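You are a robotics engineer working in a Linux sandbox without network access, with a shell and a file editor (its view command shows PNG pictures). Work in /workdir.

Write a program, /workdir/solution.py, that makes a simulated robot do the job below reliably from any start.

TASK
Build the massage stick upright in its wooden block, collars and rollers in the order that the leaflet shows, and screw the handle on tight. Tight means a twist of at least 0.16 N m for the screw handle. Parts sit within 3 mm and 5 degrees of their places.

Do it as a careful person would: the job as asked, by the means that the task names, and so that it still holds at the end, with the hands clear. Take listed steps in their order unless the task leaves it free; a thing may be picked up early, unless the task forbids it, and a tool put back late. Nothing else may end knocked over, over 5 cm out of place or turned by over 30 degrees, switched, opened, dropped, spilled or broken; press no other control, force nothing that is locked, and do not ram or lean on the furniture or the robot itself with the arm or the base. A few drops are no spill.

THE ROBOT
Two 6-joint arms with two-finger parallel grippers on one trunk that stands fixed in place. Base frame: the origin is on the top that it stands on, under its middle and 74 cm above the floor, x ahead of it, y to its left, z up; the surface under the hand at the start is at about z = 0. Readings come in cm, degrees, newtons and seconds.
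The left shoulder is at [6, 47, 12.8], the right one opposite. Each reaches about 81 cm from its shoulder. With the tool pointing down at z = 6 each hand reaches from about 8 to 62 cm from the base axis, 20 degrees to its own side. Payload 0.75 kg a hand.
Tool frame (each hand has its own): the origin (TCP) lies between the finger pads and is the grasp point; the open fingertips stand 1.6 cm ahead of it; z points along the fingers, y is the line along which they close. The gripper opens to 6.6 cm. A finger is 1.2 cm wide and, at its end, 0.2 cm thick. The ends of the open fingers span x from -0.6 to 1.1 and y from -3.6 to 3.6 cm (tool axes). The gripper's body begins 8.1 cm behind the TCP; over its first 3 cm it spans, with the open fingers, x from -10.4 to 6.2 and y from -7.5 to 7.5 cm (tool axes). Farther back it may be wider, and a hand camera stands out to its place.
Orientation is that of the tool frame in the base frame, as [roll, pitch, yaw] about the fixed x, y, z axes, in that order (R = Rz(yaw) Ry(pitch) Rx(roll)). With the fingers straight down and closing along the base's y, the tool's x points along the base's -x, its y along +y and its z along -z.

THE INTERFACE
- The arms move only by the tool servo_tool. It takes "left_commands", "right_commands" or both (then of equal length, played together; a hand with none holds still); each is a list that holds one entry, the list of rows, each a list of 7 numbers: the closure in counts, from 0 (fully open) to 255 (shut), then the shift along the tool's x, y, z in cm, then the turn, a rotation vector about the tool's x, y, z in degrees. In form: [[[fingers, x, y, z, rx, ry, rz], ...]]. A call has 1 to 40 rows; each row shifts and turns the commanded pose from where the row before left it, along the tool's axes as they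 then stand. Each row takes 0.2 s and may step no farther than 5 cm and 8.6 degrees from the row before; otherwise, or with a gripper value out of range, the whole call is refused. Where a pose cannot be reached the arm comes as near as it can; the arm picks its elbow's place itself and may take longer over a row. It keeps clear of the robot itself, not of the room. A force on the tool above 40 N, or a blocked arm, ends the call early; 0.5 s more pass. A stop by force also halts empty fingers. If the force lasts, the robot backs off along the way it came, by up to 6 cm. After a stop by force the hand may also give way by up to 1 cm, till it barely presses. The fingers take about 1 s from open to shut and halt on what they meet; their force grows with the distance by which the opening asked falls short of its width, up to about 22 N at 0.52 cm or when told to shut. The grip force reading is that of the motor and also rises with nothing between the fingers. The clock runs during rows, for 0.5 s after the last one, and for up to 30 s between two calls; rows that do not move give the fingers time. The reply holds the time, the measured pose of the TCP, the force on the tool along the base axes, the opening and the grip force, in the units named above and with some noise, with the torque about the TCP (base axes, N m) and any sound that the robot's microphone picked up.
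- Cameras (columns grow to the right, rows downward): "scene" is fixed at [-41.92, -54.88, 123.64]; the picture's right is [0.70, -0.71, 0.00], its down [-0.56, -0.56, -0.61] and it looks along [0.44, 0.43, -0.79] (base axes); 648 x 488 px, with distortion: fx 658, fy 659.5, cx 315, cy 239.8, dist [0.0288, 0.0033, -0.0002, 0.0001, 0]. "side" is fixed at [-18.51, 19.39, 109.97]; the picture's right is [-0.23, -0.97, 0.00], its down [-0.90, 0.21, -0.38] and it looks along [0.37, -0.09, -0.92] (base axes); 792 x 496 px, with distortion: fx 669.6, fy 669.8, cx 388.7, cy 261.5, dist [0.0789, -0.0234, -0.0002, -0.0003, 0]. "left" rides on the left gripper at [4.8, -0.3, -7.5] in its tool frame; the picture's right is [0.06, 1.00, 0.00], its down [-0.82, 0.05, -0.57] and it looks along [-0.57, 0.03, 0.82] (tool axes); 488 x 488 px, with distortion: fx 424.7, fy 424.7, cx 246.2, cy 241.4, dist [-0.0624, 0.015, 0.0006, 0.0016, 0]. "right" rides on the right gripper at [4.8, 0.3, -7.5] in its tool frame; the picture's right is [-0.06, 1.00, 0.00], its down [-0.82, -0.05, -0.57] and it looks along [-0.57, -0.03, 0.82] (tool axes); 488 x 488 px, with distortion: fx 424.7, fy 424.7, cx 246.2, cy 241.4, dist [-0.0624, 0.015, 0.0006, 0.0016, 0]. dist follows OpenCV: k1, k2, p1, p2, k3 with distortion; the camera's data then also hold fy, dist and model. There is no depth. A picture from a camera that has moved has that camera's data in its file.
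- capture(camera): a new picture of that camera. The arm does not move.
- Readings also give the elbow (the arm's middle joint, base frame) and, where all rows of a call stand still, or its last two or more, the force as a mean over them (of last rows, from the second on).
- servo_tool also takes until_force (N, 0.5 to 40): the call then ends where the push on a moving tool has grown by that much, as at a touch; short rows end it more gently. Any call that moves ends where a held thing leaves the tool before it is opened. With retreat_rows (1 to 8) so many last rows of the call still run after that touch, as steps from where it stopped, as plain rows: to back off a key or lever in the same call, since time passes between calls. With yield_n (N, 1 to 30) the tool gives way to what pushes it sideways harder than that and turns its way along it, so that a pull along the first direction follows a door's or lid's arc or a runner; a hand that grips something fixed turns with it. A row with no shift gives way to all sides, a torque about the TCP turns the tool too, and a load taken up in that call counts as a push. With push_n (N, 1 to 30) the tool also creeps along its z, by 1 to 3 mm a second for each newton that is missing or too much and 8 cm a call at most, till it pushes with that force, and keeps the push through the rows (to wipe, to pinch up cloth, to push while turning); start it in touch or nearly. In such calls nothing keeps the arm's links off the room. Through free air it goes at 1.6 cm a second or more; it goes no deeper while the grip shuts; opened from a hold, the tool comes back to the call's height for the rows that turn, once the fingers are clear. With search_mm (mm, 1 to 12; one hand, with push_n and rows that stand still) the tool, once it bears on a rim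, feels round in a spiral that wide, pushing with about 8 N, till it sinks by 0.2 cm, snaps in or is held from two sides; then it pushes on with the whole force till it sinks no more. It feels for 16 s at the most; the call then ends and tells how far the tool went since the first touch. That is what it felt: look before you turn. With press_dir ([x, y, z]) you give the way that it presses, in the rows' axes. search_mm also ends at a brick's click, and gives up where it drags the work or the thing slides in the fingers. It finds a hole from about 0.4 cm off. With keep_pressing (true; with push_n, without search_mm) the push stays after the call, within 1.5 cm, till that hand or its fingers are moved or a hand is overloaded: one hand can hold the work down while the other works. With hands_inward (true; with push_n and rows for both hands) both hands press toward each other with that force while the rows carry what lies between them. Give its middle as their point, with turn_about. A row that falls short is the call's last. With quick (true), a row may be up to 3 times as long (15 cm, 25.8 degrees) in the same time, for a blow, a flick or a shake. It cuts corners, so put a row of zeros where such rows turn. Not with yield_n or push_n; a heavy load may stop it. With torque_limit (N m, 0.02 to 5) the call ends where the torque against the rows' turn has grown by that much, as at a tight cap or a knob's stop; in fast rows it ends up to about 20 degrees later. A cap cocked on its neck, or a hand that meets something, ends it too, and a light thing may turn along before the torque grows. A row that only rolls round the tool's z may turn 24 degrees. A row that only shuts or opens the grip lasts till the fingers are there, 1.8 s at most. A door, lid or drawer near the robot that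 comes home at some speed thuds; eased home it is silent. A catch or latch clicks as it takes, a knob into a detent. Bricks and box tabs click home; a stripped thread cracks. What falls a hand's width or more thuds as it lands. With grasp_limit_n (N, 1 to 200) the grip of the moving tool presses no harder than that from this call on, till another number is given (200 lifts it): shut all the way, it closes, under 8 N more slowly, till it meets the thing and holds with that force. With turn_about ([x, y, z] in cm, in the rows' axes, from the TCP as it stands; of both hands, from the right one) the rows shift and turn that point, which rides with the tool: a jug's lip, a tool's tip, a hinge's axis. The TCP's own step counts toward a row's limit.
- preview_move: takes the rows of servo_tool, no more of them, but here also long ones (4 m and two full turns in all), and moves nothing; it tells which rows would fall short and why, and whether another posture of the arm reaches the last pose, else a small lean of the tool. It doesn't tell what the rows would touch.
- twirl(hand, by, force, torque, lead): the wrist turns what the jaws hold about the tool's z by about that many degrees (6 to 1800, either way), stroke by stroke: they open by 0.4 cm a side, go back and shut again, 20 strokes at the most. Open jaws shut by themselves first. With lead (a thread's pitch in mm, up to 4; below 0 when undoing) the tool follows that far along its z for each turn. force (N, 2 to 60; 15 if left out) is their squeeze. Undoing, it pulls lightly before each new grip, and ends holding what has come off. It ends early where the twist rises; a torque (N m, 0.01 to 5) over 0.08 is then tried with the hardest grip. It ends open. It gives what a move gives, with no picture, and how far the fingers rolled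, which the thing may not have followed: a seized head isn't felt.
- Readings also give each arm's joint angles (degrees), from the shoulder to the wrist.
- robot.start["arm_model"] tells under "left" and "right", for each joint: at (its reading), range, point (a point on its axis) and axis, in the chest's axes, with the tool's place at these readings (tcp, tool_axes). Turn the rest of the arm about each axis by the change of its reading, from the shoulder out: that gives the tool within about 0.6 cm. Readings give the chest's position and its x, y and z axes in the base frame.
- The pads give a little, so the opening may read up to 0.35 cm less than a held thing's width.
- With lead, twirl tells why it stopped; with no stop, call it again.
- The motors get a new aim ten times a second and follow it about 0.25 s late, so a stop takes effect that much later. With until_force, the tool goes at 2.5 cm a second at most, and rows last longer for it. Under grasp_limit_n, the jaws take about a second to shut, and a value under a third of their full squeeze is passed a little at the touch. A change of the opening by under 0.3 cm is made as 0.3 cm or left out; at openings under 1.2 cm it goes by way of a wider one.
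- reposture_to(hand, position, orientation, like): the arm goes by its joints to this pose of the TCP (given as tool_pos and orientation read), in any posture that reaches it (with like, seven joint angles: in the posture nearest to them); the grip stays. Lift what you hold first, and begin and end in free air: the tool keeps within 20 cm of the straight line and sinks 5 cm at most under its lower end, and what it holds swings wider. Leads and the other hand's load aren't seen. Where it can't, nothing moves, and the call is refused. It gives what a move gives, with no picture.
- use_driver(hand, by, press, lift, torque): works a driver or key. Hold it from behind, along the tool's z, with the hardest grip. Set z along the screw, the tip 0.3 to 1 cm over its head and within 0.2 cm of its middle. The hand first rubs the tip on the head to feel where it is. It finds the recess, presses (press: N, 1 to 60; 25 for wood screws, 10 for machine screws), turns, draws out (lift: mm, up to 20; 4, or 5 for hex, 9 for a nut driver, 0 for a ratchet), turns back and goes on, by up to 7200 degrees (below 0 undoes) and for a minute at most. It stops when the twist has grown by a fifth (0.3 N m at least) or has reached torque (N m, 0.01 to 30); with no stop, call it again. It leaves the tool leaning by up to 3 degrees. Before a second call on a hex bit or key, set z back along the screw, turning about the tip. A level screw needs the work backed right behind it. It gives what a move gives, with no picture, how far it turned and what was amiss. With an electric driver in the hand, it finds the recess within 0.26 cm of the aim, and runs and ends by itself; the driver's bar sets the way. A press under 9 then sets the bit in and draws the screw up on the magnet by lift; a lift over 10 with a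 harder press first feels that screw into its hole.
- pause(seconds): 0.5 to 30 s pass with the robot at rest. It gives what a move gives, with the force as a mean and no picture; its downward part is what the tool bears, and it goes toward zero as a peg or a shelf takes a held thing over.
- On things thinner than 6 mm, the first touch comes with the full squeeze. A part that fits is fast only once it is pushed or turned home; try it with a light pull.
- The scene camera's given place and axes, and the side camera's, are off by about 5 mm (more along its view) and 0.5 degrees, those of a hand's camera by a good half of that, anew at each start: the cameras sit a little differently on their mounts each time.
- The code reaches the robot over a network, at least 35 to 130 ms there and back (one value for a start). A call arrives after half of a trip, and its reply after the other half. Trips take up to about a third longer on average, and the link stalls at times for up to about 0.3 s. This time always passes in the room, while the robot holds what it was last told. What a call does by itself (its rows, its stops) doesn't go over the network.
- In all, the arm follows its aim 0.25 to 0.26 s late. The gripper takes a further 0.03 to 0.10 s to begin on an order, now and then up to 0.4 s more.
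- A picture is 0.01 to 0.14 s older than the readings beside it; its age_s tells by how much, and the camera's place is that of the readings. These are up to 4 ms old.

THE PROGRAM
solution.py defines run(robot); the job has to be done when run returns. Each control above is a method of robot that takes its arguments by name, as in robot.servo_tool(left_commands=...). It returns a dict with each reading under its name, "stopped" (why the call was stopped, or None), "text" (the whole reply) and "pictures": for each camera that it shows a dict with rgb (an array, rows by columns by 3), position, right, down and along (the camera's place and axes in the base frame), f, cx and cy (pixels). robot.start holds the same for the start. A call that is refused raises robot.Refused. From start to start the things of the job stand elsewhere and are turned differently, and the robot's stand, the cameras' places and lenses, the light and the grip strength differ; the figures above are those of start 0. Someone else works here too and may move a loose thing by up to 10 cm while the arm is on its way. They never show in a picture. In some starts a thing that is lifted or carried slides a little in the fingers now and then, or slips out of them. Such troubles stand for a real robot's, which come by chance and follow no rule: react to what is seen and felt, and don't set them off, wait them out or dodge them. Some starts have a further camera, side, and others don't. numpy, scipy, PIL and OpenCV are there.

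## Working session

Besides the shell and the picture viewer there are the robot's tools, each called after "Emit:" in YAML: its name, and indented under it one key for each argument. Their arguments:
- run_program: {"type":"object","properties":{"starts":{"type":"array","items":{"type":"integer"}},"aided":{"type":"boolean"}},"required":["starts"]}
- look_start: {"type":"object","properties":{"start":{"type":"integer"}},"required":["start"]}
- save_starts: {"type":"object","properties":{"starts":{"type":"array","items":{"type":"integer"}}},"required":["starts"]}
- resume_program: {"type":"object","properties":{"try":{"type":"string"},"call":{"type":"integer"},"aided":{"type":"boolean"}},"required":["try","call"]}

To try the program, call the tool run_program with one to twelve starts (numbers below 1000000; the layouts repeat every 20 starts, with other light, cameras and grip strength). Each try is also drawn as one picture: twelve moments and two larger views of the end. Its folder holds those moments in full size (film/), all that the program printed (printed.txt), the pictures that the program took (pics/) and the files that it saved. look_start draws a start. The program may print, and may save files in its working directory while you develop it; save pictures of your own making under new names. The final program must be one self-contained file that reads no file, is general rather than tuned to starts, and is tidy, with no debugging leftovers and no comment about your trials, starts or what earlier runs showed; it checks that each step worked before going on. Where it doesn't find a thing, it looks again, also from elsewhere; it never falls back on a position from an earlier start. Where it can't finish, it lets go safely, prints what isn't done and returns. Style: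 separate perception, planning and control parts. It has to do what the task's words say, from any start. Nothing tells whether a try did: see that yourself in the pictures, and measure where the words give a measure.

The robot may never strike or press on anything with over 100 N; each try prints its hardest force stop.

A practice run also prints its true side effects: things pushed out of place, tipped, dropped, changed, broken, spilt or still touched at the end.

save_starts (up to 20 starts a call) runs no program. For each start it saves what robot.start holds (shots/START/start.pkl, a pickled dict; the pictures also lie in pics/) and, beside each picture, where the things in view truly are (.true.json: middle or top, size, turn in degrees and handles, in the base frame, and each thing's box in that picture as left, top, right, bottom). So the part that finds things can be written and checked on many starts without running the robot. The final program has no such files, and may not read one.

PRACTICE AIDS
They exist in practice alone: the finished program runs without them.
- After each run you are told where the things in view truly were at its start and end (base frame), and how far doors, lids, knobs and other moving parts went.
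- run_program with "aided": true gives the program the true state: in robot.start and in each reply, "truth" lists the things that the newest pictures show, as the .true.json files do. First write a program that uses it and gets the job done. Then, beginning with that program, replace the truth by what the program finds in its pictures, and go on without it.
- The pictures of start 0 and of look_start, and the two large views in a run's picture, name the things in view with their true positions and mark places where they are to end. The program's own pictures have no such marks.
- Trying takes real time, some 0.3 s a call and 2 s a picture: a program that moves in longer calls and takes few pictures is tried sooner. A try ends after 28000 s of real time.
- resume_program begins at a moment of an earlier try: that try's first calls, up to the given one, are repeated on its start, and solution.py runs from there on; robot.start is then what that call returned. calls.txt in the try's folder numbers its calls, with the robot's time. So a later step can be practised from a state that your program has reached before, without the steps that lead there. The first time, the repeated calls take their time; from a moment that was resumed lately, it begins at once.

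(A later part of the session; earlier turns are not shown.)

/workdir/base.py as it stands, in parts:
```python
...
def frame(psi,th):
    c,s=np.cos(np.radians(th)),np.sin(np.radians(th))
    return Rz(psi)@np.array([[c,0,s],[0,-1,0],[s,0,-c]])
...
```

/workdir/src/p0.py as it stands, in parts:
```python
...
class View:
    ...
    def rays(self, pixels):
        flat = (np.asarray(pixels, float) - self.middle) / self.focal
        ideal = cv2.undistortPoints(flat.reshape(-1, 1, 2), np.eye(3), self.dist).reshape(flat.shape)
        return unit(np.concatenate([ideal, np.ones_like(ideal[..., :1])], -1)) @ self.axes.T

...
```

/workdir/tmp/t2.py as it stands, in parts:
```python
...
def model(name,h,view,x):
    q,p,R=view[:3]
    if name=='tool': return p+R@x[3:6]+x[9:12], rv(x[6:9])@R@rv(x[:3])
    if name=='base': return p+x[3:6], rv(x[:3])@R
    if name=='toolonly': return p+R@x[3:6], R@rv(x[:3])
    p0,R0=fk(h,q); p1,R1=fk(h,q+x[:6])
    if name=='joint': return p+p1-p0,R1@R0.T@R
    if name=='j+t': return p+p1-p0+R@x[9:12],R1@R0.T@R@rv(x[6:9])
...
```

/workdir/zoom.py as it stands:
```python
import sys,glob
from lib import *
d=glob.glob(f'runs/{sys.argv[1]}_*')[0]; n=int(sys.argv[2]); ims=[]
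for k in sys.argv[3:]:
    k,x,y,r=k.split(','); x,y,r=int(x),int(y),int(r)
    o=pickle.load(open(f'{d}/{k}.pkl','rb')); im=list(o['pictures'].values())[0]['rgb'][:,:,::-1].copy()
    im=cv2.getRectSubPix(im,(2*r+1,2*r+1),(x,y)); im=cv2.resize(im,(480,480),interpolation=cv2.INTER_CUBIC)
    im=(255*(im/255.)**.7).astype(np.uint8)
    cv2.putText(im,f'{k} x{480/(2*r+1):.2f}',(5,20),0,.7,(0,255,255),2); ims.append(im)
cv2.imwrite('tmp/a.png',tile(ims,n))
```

Emit:
run_program:
  starts: [3]
  aided: true

```text
start 3: the program ran to its end; ended at 35 s after 31 calls; force stops 0; side effects: none; picture: runs/012_start3/film.png
truly, at the start (base frame, cm): end collar middle [34.3, -25.6, 0.5], turned -76.0 degrees; knobbly roller middle [27.2, 9.1, 1.2], turned -162.0 degrees; smooth roller middle [11.5, -12.4, 1.2], turned 176.0 degrees; ribbed roller middle [10.3, 32.7, 1.2], turned 167.0 degrees; ribbed roller middle [18.9, 12.5, 1.2], turned -125.0 degrees; smooth roller middle [1.7, 10.1, 1.2], turned -14.0 degrees; knobbly roller middle [9.4, -24.5, 1.2], turned -17.0 degrees; end collar middle [27.4, 32.5, 0.5], turned -109.0 degrees; screw handle middle [21.6, -9.5, 1.7], turned -151.0 degrees; leaflet middle [46.3, 14.1, 13.3], turned -101.0 degrees; handled rod middle [13.5, 0.0, 14.6], turned -90.0 degrees
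truly, at the end (base frame, cm): end collar middle [34.3, -25.6, 0.5], turned -76.0 degrees; knobbly roller middle [27.2, 9.1, 1.2], turned -162.0 degrees; smooth roller middle [11.5, -12.4, 1.2], turned 176.0 degrees; ribbed roller middle [10.3, 32.7, 1.2], turned 167.0 degrees; ribbed roller middle [18.9, 12.5, 1.2], turned -125.0 degrees; smooth roller middle [1.7, 10.1, 1.2], turned -14.0 degrees; knobbly roller middle [9.4, -24.5, 1.2], turned -17.0 degrees; end collar middle [27.4, 32.5, 0.5], turned -109.0 degrees; screw handle middle [21.6, -9.5, 1.7], turned -151.0 degrees; handled rod middle [13.5, 0.0, 14.6], turned -90.0 degrees; wooden block middle [13.5, 0.0, 2.3], turned -90.0 degrees; leaflet middle [46.3, 14.1, 13.3], turned -101.0 degrees
 0.0, - ... m can: row 7 (row 7: the arm would meet the robot's body; short by 1.8 cm and 0.0 degrees)
right joints allow a turn about the tool's z of: [0.0, -30.0]
chest position: [-0.0, 0.0, 12.8]
chest axes: [[1.0, 0.0, 0.0], [0.0, 1.0, 0.0], [0.0, 0.0, 1.0]]
c t=11.1 cmd [ 1. -9. 14.] err [0.41 0.35 0.75] [-1.  -0.3  0.4] F [-0.3, -1.4, 1.2] [-0.08, -0.05, 0.02] w 6.6 
PV {'stopped': None, 'every row is in reach': '', 'pictures': {}}
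PV {'stopped': None, 'right hand would fall short': "row 1 (row 1: the arm would meet the robot's body; short by 3.2 cm and 0.0 degrees; no clear posture reaches the last pose from here)", 'pictures': {}}
PV {'stopped': None, 'every row is in reach': '', 'pictures': {}}
PV {'stopped': None, 'right hand would fall short': "row 1 (row 1: the arm would meet the robot's body; short by 3.4 cm and 18.0 degrees; no clear posture reaches the last pose from here)", 'pictures': {}}
d t=14.8 cmd [-0. -2. 14.] err [0.37 0.29 0.6 ] [-1.  0.  0.] F [0.2, -2.7, 0.3] [0.06, 0.02, -0.05] w 6.6 
{'stopped': None, 'time_s': 14.8, 'right_tool_pos': [0.37, -1.71, 14.6], 'right_orientation': [-179.5, -29.1, 114.8], 'right_force': [0.2, -2.7, 0.3], 'right_wrist_torque': [0.06, 0.02, -0.05], 'right_grip_width': 6.6, 'right_grasp_force': 0.2, 'right_joint angles': [92.2, 4.6, 0.0, 105.2, 16.2, 44.3, 148.2], 'right_elbow': [5.7, -38.7, 42.21], "right joints allow a turn about the tool's z of": [0.0, -70.0], 'chest position': [-0.0, 0.0, 12.8], 'chest axes': [[1.0, 0.0, 0.0], [0.0, 1.0, 0.0], [0.0, 0.0, 1.0]], 'pictures': {}}
e t=17.0 cmd [  1. -16.  14.] err [-0.01  0.68  0.92] [-0.9  0.1  0.2] F [-1.0, 3.3, 0.3] [0.08, 0.03, -0.06] w 6.6 
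e t=20.2 cmd [ 20. -20.  30.] err [0.03 0.68 0.78] [-1.   0.4 -0.2] F [-2.3, -2.3, -2.4] [-0.01, -0.04, -0.07] w 6.6 
g40 t=21.1 cmd [ 20. -20.  30.] err [0.07 0.71 0.91] [-0.8  0.4 -0.1] F [-1.5, -1.9, -1.5] [0.04, 0.01, -0.01] w 5.59 
g80 t=22.1 cmd [ 20. -20.  30.] err [0.05 0.73 0.91] [-0.8  0.4 -0. ] F [-0.1, -0.2, -1.5] [-0.06, 0.09, 0.05] w 4.51 
g120 t=23.0 cmd [ 20. -20.  30.] err [0.05 0.73 0.91] [-0.8  0.4 -0. ] F [-0.5, -0.5, -0.3] [-0.02, 0.05, 0.02] w 3.5 
g160 t=24.0 cmd [ 20. -20.  30.] err [0.05 0.73 0.91] [-0.8  0.4 -0. ] F [-1.0, -1.0, 0.5] [0.0, 0.01, 0.04] w 2.51 
g0 t=25.1 cmd [ 20. -20.  30.] err [0.05 0.73 0.91] [-0.8  0.4 -0. ] F [-0.6, -0.7, -1.0] [0.0, 0.01, 0.05] w 6.55 
e t=27.7 cmd [ 20. -20.  30.] err [0.18 0.72 0.85] [-0.6  0.6 -0.6] F [-2.1, -2.3, -2.1] [0.13, 0.02, 0.02] w 6.55
```

```bash
cd /workdir; head -12 runs/012*/printed.txt | cut -c1-260; python3 zoom.py 012 4 r0,244,244,243 s0,500,330,159 d0,570,250,159 s1,300,290,139 s2,480,200,139 l0,244,244,243 l1,244,244,243
```

```text
PV {'stopped': None, 'every row is in reach': '', 'pictures': {}}
PV {'stopped': None, 'right hand would fall short': 'row 1 (row 1: joint 5 at its end (1 is at the shoulder); short by 44.2 cm and 0.0 degrees; no clear posture reaches the last pose from here)', 'pictures': {}}
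a t=2.6 cmd [ 14. -30.  15.] err [ 0.24 -0.08 -0.06] [-0.4 -0.1 -0.3] F [1.7, 0.4, 1.2] [-0.11, -0.03, 0.01] w 6.6 
PV {'stopped': None, 'every row is in reach': '', 'pictures': {}}
PV {'stopped': None, 'right hand would fall short': "row 1 (row 1: the arm would meet the robot's body; short by 8.1 cm and 0.0 degrees; no clear posture reaches the last pose from here)", 'pictures': {}}
b t=4.7 cmd [ 12.  -36.5   4. ] err [0.26 0.89 1.64] [-0.3  0.2 -0.2] F [0.0, 0.2, 2.0] [-0.08, 0.07, -0.01] w 6.6 
time_s: 4.7
left_tool_pos: [30.03, 46.96, 32.44]
left_orientation: [179.9, -0.8, 180.0]
left_force: [-0.5, 1.2, 0.7]
left_wrist_torque: [-0.02, 0.0, - ... m can: row 7 (row 7: the arm would meet the robot's body; short by 1.8 cm and 0.0 degrees)
right joints allow a turn about the tool's z of: [0.0, -30.0]
```

View /workdir/tmp/a.png

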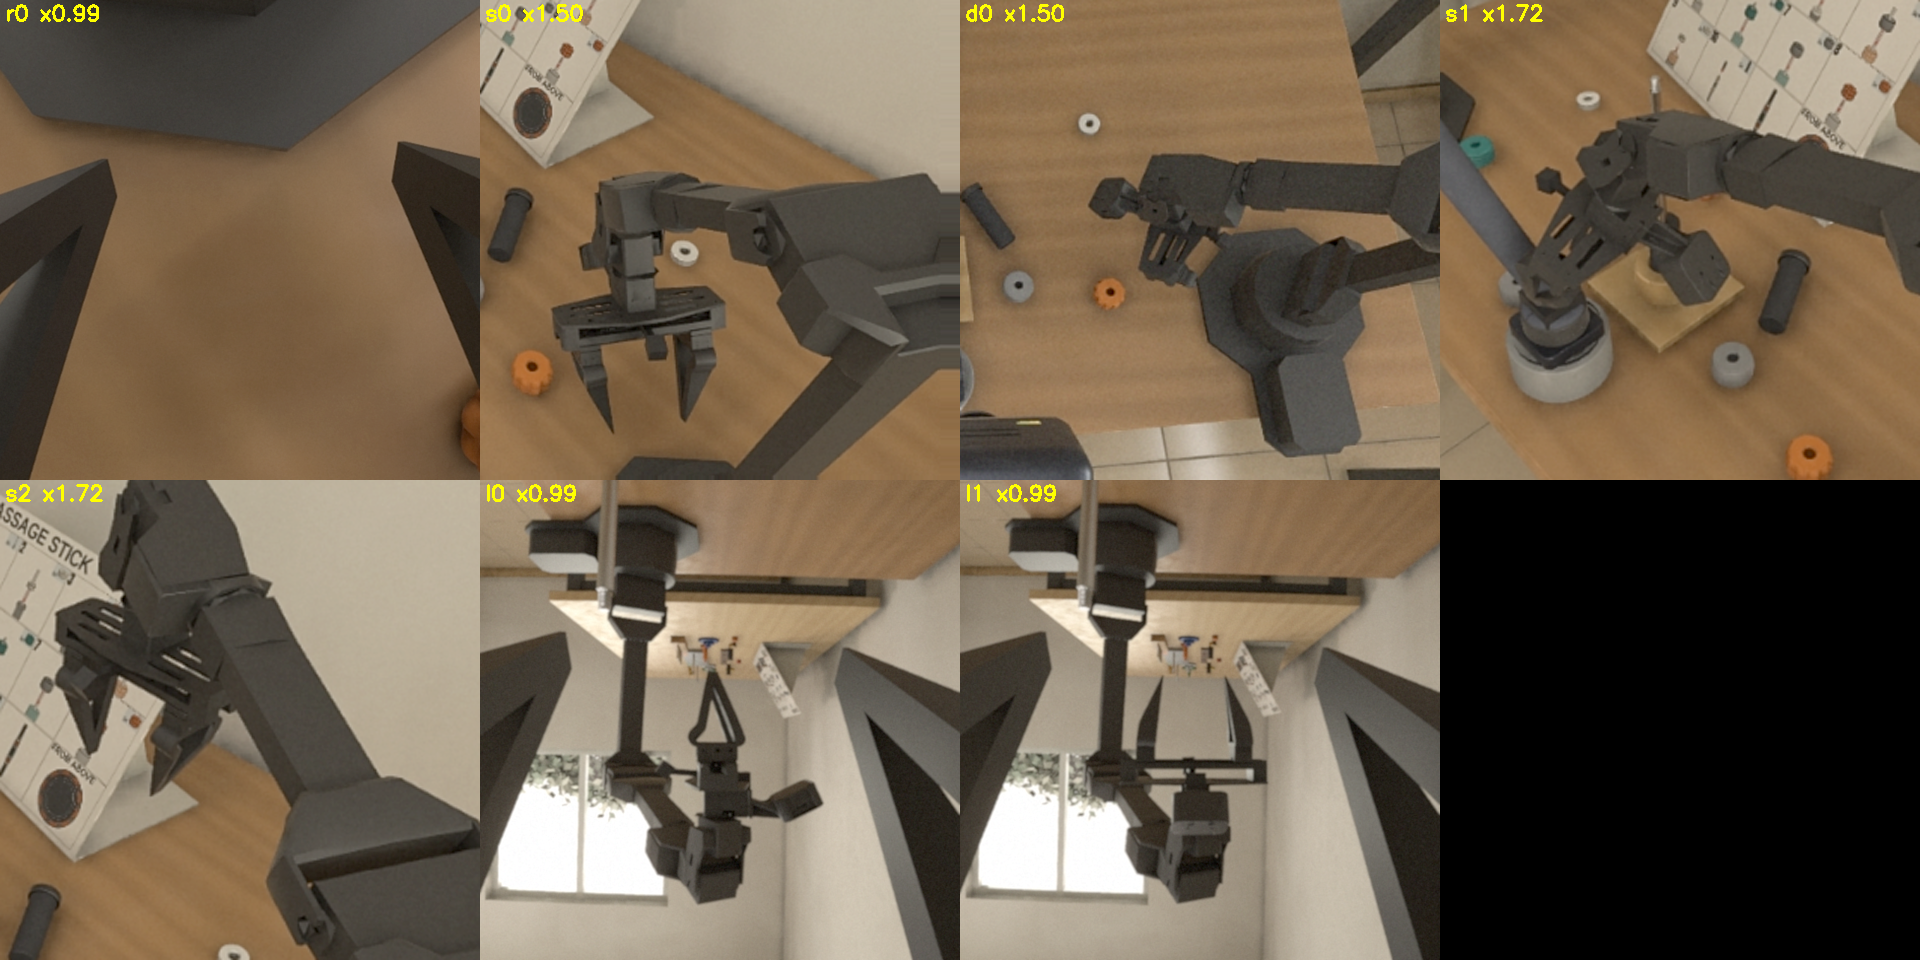

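```bash
cd /workdir; cat > src/a_geometry.py <<'E'
"""Threads the collars and rollers of a massage stick on its rod and screws the handle on tight.

Lengths are in cm, angles in degrees; a pose is a 4 x 4 matrix in the base frame.
"""
import itertools
from dataclasses import dataclass

import cv2
import numpy as np
from scipy.optimize import least_squares
from scipy.spatial.transform import Rotation

# ======================================================================================
# The kit
# ======================================================================================

# Outlines as (distance along the axis from the middle, radius). The handle's axis points
# from its threaded mouth to its closed end.
PROFILE = {
    "collar": [(-0.45, 1.5), (0.45, 1.5)],
    "smooth": [(-1.2, 1.8), (-1.05, 1.93), (-0.6, 2.04), (0.6, 2.04), (1.05, 1.93), (1.2, 1.8)],
    "ribbed": [(-1.2, 1.8), (-0.9, 2.04), (0.9, 2.04), (1.2, 1.8)],
    "knobbly": [(-1.2, 1.8), (-0.65, 2.04), (0.65, 2.04), (1.2, 1.8)],
}
HALF = {"collar": 0.5, "smooth": 1.2, "ribbed": 1.2, "knobbly": 1.2, "handle": 4.7}
RADIUS = {"collar": 1.5, "smooth": 2.05, "ribbed": 2.05, "knobbly": 2.05, "handle": 1.5}
ROLLERS = ("knobbly", "smooth", "ribbed")
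BORE = 0.53
FLANGE = 1.8
PLATE_HALF, PLATE_TOP = 6.0, 1.2
SOCKET_RADIUS, SOCKET_TOP = 3.25, 4.6
STACK_FOOT = 10.2
STUD_FOOT, STUD_TOP = 26.8, 28.0
THREAD_START = 27.5

# ======================================================================================
# Geometry
# ======================================================================================

UP = np.array([0.0, 0.0, 1.0])
FLAT = np.array([1.0, 1.0, 0.0])


class Setback(Exception):
    """A step did not work out."""


def norm(v):
    return np.linalg.norm(v, axis=-1)


def unit(v):
    return np.asarray(v, float) / np.maximum(norm(v), 1e-9)[..., None]


def heading(v):
    return np.degrees(np.arctan2(v[1], v[0]))


def towards(angle):
    return np.array([np.cos(np.radians(angle)), np.sin(np.radians(angle)), 0.0])


def about(axis, angle):
    """Rotations about the x (0), y (1) or z (2) axis."""
    angle = np.radians(angle)
    i, j = (axis + 1) % 3, (axis + 2) % 3
    m = np.zeros(np.shape(angle) + (3, 3))
    m[..., axis, axis] = 1
    m[..., i, i] = m[..., j, j] = np.cos(angle)
    m[..., j, i], m[..., i, j] = np.sin(angle), -np.sin(angle)
    return m


def rotation(vector):
    return Rotation.from_rotvec(vector, degrees=True).as_matrix()


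def rotation_vector(matrix):
    return Rotation.from_matrix(matrix).as_rotvec(degrees=True)


def swing(a, b):
    """The smallest rotation that takes direction a to direction b."""
    normal = np.cross(a, b)
    return rotation(unit(normal) * np.degrees(np.arctan2(norm(normal), np.dot(a, b))))


def basis(axis):
    """A rotation whose third column is the given axis."""
    x = unit(np.cross([0.0, 1.0, 0.0] if abs(axis[2]) > 0.7 else UP, axis))
    return np.column_stack([x, np.cross(axis, x), axis])


def pose(position, axes=np.eye(3)):
    m = np.zeros(np.shape(position)[:-1] + (4, 4))
    m[..., :3, :3], m[..., :3, 3], m[..., 3, 3] = axes, position, 1
    return m


def carry(frame, points):
    return np.asarray(points) @ frame[:3, :3].T + frame[:3, 3]


def shifted(frame, offset):
    return pose(offset) @ frame


def pivoted(frame, axes, centre):
    return pose(centre - axes @ centre, axes) @ frame


def hand_axes(azimuth, tilt):
    """Fingers down, the camera's side facing azimuth, the fingertips swung that way by tilt."""
    return about(2, azimuth) @ about(1, -tilt) @ np.diag([1.0, -1.0, -1.0])


def circle(count):
    a = np.arange(count) * 2 * np.pi / count
    return np.column_stack([np.cos(a), np.sin(a)])


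def lathe(profile, count=72):
    return np.vstack([np.column_stack([r * circle(count), np.full(count, z)]) for z, r in profile])


def grid(*ranges):
    return np.array(list(itertools.product(*ranges)), float)


@dataclass(eq=False)
class Part:
    kind: str
    centre: np.ndarray
    axis: np.ndarray
    quality: float = 1.0

    def moved(self, frame):
        return Part(self.kind, carry(frame, self.centre), frame[:3, :3] @ self.axis, self.quality)

    @property
    def mouth(self):
        return self.centre - HALF[self.kind] * self.axis

    @property
    def upright(self):
        return abs(self.axis[2]) > 0.7


class Chain:
    """An arm's kinematics. Joints: heading, lean, elbow, forearm roll, wrist pitch, wrist roll."""

    MOVING = [0, 1, 3, 4, 5, 6]

    def __init__(self, model, chest):
        points = np.array(model["point"] + [model["tcp"]]) + chest
        self.shoulder = points[1]
        self.upper, self.fore, self.hand = norm(np.diff(points[[1, 3, 5, 7]], axis=0))
        sense = np.sign(model["axis"][0][2])
        rise = points[3] - points[1]
        crook = np.degrees(np.arctan2(rise @ towards(sense * model["at"][0]), rise[2])) - model["at"][1]
        self.sense, self.zero = np.array([sense, 1, 1, sense, 1, sense]), np.array([0, crook, -crook, 0, 0, 0])
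        self.low, self.high = np.array(model["range"])[self.MOVING].T + self.zero
        self.low[2], self.low[4] = 12.0, 6.0

    def joints(self, readings):
        return np.array(readings)[self.MOVING] * self.sense + self.zero

    def links(self, q):
        """Elbow, wrist, tool pose and joint axes, for one posture or many."""
        q = np.moveaxis(q, -1, 0)
        base = about(2, q[0])
        elbow = self.shoulder + self.upper * (base @ about(1, q[1]))[..., 2]
        fore = base @ about(1, q[1] + q[2]) @ about(2, q[3])
        wrist = elbow + self.fore * fore[..., 2]
        tool = fore @ about(1, q[4]) @ about(2, q[5])
        axes = [base[..., 2], base[..., 1], base[..., 1], fore[..., 2], fore[..., 1], tool[..., 2]]
        return elbow, wrist, pose(wrist + self.hand * tool[..., 2], tool), np.stack(axes, -2)

    def tool(self, q):
        return self.links(q)[2]

    def load(self, q):
        """The rough moment of the arm's weight about each joint, in N m."""
        elbow, wrist, tool, axes = self.links(q)
        hand = 0.09 * tool[..., :3, :3] @ [-1.2, 0.0, 8.0]
        fore = hand + 0.13 * (wrist - elbow)
        upper = fore + 0.22 * (elbow - self.shoulder)
        return np.sum(np.cross(UP, np.stack([upper, upper, fore, hand, hand, hand], -2)) * axes, -1)

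    def solve(self, tool):
        """The elbow-up posture for a tool pose; the arm is stretched where it is out of reach."""
        x, y, z = tool[:3, 3] - self.hand * tool[:3, 2] - self.shoulder
        cosine = (x * x + y * y + z * z - self.upper ** 2 - self.fore ** 2) / (2 * self.upper * self.fore)
        bend = np.arccos(np.clip(cosine, -1, 1))
        lean = np.arctan2(np.hypot(x, y), z) - np.arctan2(np.sin(bend), self.upper / self.fore + np.cos(bend))
        arm = np.degrees([np.arctan2(y, x), lean, bend])
        m = (about(2, arm[0]) @ about(1, arm[1] + arm[2])).T @ tool[:3, :3]
        wrist = [np.arctan2(m[1, 2], m[0, 2]), np.arccos(np.clip(m[2, 2], -1, 1)), np.arctan2(m[2, 1], -m[2, 0])]
        return np.r_[arm, np.degrees(wrist)]

    def slack(self, q):
        """How far the nearest joint is from its end."""
        return np.minimum(q - self.low, self.high - q).min()
E
cat > tmp/t3.py <<'E'
import sys,os; sys.path.insert(0,'.')
from lib import *
exec(open('src/p0.py').read())
exec(open('src/a_geometry.py').read())
P=[(22,28,36,130,30),(20,14,36,120,30),(8,24,36,130,30),(14,6,36,110,30),(14,14,36,170,30),(14,20,36,230,20),(14,20,36,180,20),(14,26,34,120,45),(10,24,24,120,30),(10,22,18,160,30),(10,22,18,120,30),(18,24,18,100,30),(4,22,18,125,30),(10,26,12,120,30),(10,26,30,120,30)]
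for s in [1,6,12,18]:
    st,T=load(s); S=pickle.load(open(f'runs/011_start{s}/survey.pkl','rb'))
    for h,sg in (('left',-1),('right',1)):
        C=Chain(st['arm_model'][h],st['chest position'])
        M0=pose(st[h+'_tool_pos'],Rotation.from_euler('xyz',st[h+'_orientation'],True).as_matrix())
        qm=np.array([C.solve(pose(p,R)) for hh,q,p,R,o in S if hh==h])[1:]
        def res(x):
            D=pose(M0[:3,3]+x[:3],hand_axes(180,0))@np.linalg.inv(M0)
            qc=np.array([C.solve(D@pose([a,-sg*b,c],hand_axes(sg*d,e))) for a,b,c,d,e in P])
            return np.r_[(qm-qc[1:]-C.load(qm)*x[3:9]+np.tanh(np.diff(qc,axis=0))*x[9:15]).ravel(),x*.05]
        f=least_squares(res,np.zeros(15)); print(s,h,f.x[:3].round(2),'droop',f.x[3:9].round(2),'fric',f.x[9:].round(2),'rms',f.fun[:84].reshape(-1,6).std(0).round(2))
for h in ('left','right'):
  out=[]
  for s in range(20):
    st,T=load(s); v=View(st['pictures'][h]); M=np.linalg.inv(pose(st[h+'_tool_pos'],Rotation.from_euler('xyz',st[h+'_orientation'],True).as_matrix()))
    n,lab=cv2.connectedComponents(cv2.morphologyEx(((v.light<-.15)&(v.plain>.45)).astype(np.uint8),cv2.MORPH_OPEN,np.ones((3,3))))
    r=[]
    for u,sg in ((10,1),(477,-1)):
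        px=np.argwhere(lab==lab[290,u])[:,::-1]; px=px[(px[:,1]>100)&(px[:,1]<220)&(abs(px[:,0]-u)<150)]
        if not len(px): break
        a=px[np.argmax(px@[sg*.7,-1])]; r.append(M[:3,:3]@v.rays(a))
    else:
        c=carry(M,v.pos); d=[a/-(a@[.57,0,-.82]) for a in r]; k=6.6/(d[1][1]-d[0][1]); out.append([*(c+k*(d[0]+d[1])/2),*(k*(d[1]-d[0]))[[0,2]]])
  out=np.array(out); out=out[abs(out[:,3])<.15]; print(h,len(out),np.median(out,0).round(2),out.mean(0).round(2),out.std(0).round(2))
E
python3 tmp/t3.py
```

```text
1 left [-8.2  -1.36  2.73] droop [   0.      0.57    1.09   -1.06  -44.   -116.8 ] fric [ 2.28  0.21 -0.29  0.71  2.45 -2.1 ] rms [ 6.22  3.59  2.56  5.75  6.46 15.47]
1 right [-8.35  1.63  2.25] droop [  0.     0.62   1.03  -0.41 -43.27 -93.92] fric [ 2.32  0.25 -0.27  0.76  2.36 -2.15] rms [ 6.13  3.59  2.46  5.76  6.48 15.45]
6 left [-8.46 -1.59  2.11] droop [ -0.     0.68   0.98  -0.22 -43.31 -85.96] fric [ 2.3   0.26 -0.39  0.65  2.37 -2.1 ] rms [ 6.05  3.59  2.53  5.73  6.46 15.44]
6 right [-9.09  1.43  2.41] droop [   0.      0.81    0.97   -0.66  -44.15 -147.35] fric [ 2.58  0.42 -0.29  1.01  2.47 -1.9 ] rms [ 6.38  3.96  2.57  6.2   6.6  16.58]
12 left [-8.5  -1.45  2.38] droop [  0.     0.67   0.97  -1.61 -44.83 -69.64] fric [ 2.29  0.33 -0.34  0.78  2.49 -1.94] rms [ 6.11  3.62  2.38  5.68  6.43 15.55]
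12 right [-9.39  1.64  2.53] droop [   0.      0.79    0.98   -2.6   -43.77 -152.8 ] fric [ 2.7   0.22 -0.42  0.94  2.5  -2.39] rms [ 6.79  3.98  2.74  6.6   6.7  17.31]
18 left [-8.46 -1.61  2.1 ] droop [ -0.     0.59   1.03  -0.57 -43.56 -84.17] fric [ 2.33  0.21 -0.39  0.64  2.34 -2.15] rms [ 6.18  3.59  2.5   5.72  6.53 15.43]
18 right [-8.43  1.57  2.14] droop [  0.     0.65   0.99  -0.56 -45.03 -90.79] fric [ 2.31  0.25 -0.34  0.63  2.44 -1.94] rms [ 5.97  3.67  2.5   5.7   6.53 15.54]
left 19 [ 0.97 -0.11  1.36 -0.04 -0.03] [ 0.96 -0.09  1.43 -0.03 -0.02] [0.26 0.21 0.36 0.05 0.03]
right 11 [0.97 0.06 1.25 0.02 0.01] [0.95 0.06 1.28 0.02 0.01] [0.19 0.23 0.21 0.03 0.02]
```

```bash
cd /workdir && ls && ls src tmp runs && cat src/a_geometry.py
```

```text
base.py
exp.py
kin.py
lib.py
pics
runs
shots
show.py
solution.py
src
start0
tmp
zoom.py
runs:
002_start8
003_start3
004_start3
005_start3
006_start3
007_start3
008_start3
009_start3
010_start3
011_start1
011_start12
011_start18
011_start6
012_start3

src:
a_geometry.py
p0.py

tmp:
a.png
b.png
col.py
obs.pkl
scene0.png
scene1.png
scene2.png
scene3.png
scene4.png
side0.png
side1.png
side2.png
side3.png
side4.png
t1.py
t2.py
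t3.py
"""Threads the collars and rollers of a massage stick on its rod and screws the handle on tight.

Lengths are in cm, angles in degrees; a pose is a 4 x 4 matrix in the base frame.
"""
import itertools
from dataclasses import dataclass

import cv2
import numpy as np
from scipy.optimize import least_squares
from scipy.spatial.transform import Rotation

# ======================================================================================
# The kit
# ======================================================================================

# Outlines as (distance along the axis from the middle, radius). The handle's axis points
# from its threaded mouth to its closed end.
PROFILE = {
    "collar": [(-0.45, 1.5), (0.45, 1.5)],
    "smooth": [(-1.2, 1.8), (-1.05, 1.93), (-0.6, 2.04), (0.6, 2.04), (1.05, 1.93), (1.2, 1.8)],
    "ribbed": [(-1.2, 1.8), (-0.9, 2.04), (0.9, 2.04), (1.2, 1.8)],
    "knobbly": [(-1.2, 1.8), (-0.65, 2.04), (0.65, 2.04), (1.2, 1.8)],
}
HALF = {"collar": 0.5, "smooth": 1.2, "ribbed": 1.2, "knobbly": 1.2, "handle": 4.7}
RADIUS = {"collar": 1.5, "smooth": 2.05, "ribbed": 2.05, "knobbly": 2.05, "handle": 1.5}
ROLLERS = ("knobbly", "smooth", "ribbed")
BORE = 0.53
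FLANGE = 1.8
PLATE_HALF, PLATE_TOP = 6.0, 1.2
SOCKET_RADIUS, SOCKET_TOP = 3.25, 4.6
STACK_FOOT = 10.2
STUD_FOOT, STUD_TOP = 26.8, 28.0
THREAD_START = 27.5

# ======================================================================================
# Geometry
# ======================================================================================

UP = np.array([0.0, 0.0, 1.0])
FLAT = np.array([1.0, 1.0, 0.0])


class Setback(Exception):
    """A step did not work out."""


def norm(v):
    return np.linalg.norm(v, axis=-1)


def unit(v):
    return np.asarray(v, float) / np.maximum(norm(v), 1e-9)[..., None]


def heading(v):
    return np.degrees(np.arctan2(v[1], v[0]))


def towards(angle):
    return np.array([np.cos(np.radians(angle)), np.sin(np.radians(angle)), 0.0])


def about(axis, angle):
    """Rotations about the x (0), y (1) or z (2) axis."""
    angle = np.radians(angle)
    i, j = (axis + 1) % 3, (axis + 2) % 3
    m = np.zeros(np.shape(angle) + (3, 3))
    m[..., axis, axis] = 1
    m[..., i, i] = m[..., j, j] = np.cos(angle)
    m[..., j, i], m[..., i, j] = np.sin(angle), -np.sin(angle)
    return m


def rotation(vector):
    return Rotation.from_rotvec(vector, degrees=True).as_matrix()


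def rotation_vector(matrix):
    return Rotation.from_matrix(matrix).as_rotvec(degrees=True)


def swing(a, b):
    """The smallest rotation that takes direction a to direction b."""
    normal = np.cross(a, b)
    return rotation(unit(normal) * np.degrees(np.arctan2(norm(normal), np.dot(a, b))))


def basis(axis):
    """A rotation whose third column is the given axis."""
    x = unit(np.cross([0.0, 1.0, 0.0] if abs(axis[2]) > 0.7 else UP, axis))
    return np.column_stack([x, np.cross(axis, x), axis])


def pose(position, axes=np.eye(3)):
    m = np.zeros(np.shape(position)[:-1] + (4, 4))
    m[..., :3, :3], m[..., :3, 3], m[..., 3, 3] = axes, position, 1
    return m


def carry(frame, points):
    return np.asarray(points) @ frame[:3, :3].T + frame[:3, 3]


def shifted(frame, offset):
    return pose(offset) @ frame


def pivoted(frame, axes, centre):
    return pose(centre - axes @ centre, axes) @ frame


def hand_axes(azimuth, tilt):
    """Fingers down, the camera's side facing azimuth, the fingertips swung that way by tilt."""
    return about(2, azimuth) @ about(1, -tilt) @ np.diag([1.0, -1.0, -1.0])


def circle(count):
    a = np.arange(count) * 2 * np.pi / count
    return np.column_stack([np.cos(a), np.sin(a)])


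def lathe(profile, count=72):
    return np.vstack([np.column_stack([r * circle(count), np.full(count, z)]) for z, r in profile])


def grid(*ranges):
    return np.array(list(itertools.product(*ranges)), float)


@dataclass(eq=False)
class Part:
    kind: str
    centre: np.ndarray
    axis: np.ndarray
    quality: float = 1.0

    def moved(self, frame):
        return Part(self.kind, carry(frame, self.centre), frame[:3, :3] @ self.axis, self.quality)

    @property
    def mouth(self):
        return self.centre - HALF[self.kind] * self.axis

    @property
    def upright(self):
        return abs(self.axis[2]) > 0.7


class Chain:
    """An arm's kinematics. Joints: heading, lean, elbow, forearm roll, wrist pitch, wrist roll."""

    MOVING = [0, 1, 3, 4, 5, 6]

    def __init__(self, model, chest):
        points = np.array(model["point"] + [model["tcp"]]) + chest
        self.shoulder = points[1]
        self.upper, self.fore, self.hand = norm(np.diff(points[[1, 3, 5, 7]], axis=0))
        sense = np.sign(model["axis"][0][2])
        rise = points[3] - points[1]
        crook = np.degrees(np.arctan2(rise @ towards(sense * model["at"][0]), rise[2])) - model["at"][1]
        self.sense, self.zero = np.array([sense, 1, 1, sense, 1, sense]), np.array([0, crook, -crook, 0, 0, 0])
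        self.low, self.high = np.array(model["range"])[self.MOVING].T + self.zero
        self.low[2], self.low[4] = 12.0, 6.0

    def joints(self, readings):
        return np.array(readings)[self.MOVING] * self.sense + self.zero

    def links(self, q):
        """Elbow, wrist, tool pose and joint axes, for one posture or many."""
        q = np.moveaxis(q, -1, 0)
        base = about(2, q[0])
        elbow = self.shoulder + self.upper * (base @ about(1, q[1]))[..., 2]
        fore = base @ about(1, q[1] + q[2]) @ about(2, q[3])
        wrist = elbow + self.fore * fore[..., 2]
        tool = fore @ about(1, q[4]) @ about(2, q[5])
        axes = [base[..., 2], base[..., 1], base[..., 1], fore[..., 2], fore[..., 1], tool[..., 2]]
        return elbow, wrist, pose(wrist + self.hand * tool[..., 2], tool), np.stack(axes, -2)

    def tool(self, q):
        return self.links(q)[2]

    def load(self, q):
        """The rough moment of the arm's weight about each joint, in N m."""
        elbow, wrist, tool, axes = self.links(q)
        hand = 0.09 * tool[..., :3, :3] @ [-1.2, 0.0, 8.0]
        fore = hand + 0.13 * (wrist - elbow)
        upper = fore + 0.22 * (elbow - self.shoulder)
        return np.sum(np.cross(UP, np.stack([upper, upper, fore, hand, hand, hand], -2)) * axes, -1)

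    def solve(self, tool):
        """The elbow-up posture for a tool pose; the arm is stretched where it is out of reach."""
        x, y, z = tool[:3, 3] - self.hand * tool[:3, 2] - self.shoulder
        cosine = (x * x + y * y + z * z - self.upper ** 2 - self.fore ** 2) / (2 * self.upper * self.fore)
        bend = np.arccos(np.clip(cosine, -1, 1))
        lean = np.arctan2(np.hypot(x, y), z) - np.arctan2(np.sin(bend), self.upper / self.fore + np.cos(bend))
        arm = np.degrees([np.arctan2(y, x), lean, bend])
        m = (about(2, arm[0]) @ about(1, arm[1] + arm[2])).T @ tool[:3, :3]
        wrist = [np.arctan2(m[1, 2], m[0, 2]), np.arccos(np.clip(m[2, 2], -1, 1)), np.arctan2(m[2, 1], -m[2, 0])]
        return np.r_[arm, np.degrees(wrist)]

    def slack(self, q):
        """How far the nearest joint is from its end."""
        return np.minimum(q - self.low, self.high - q).min()
```

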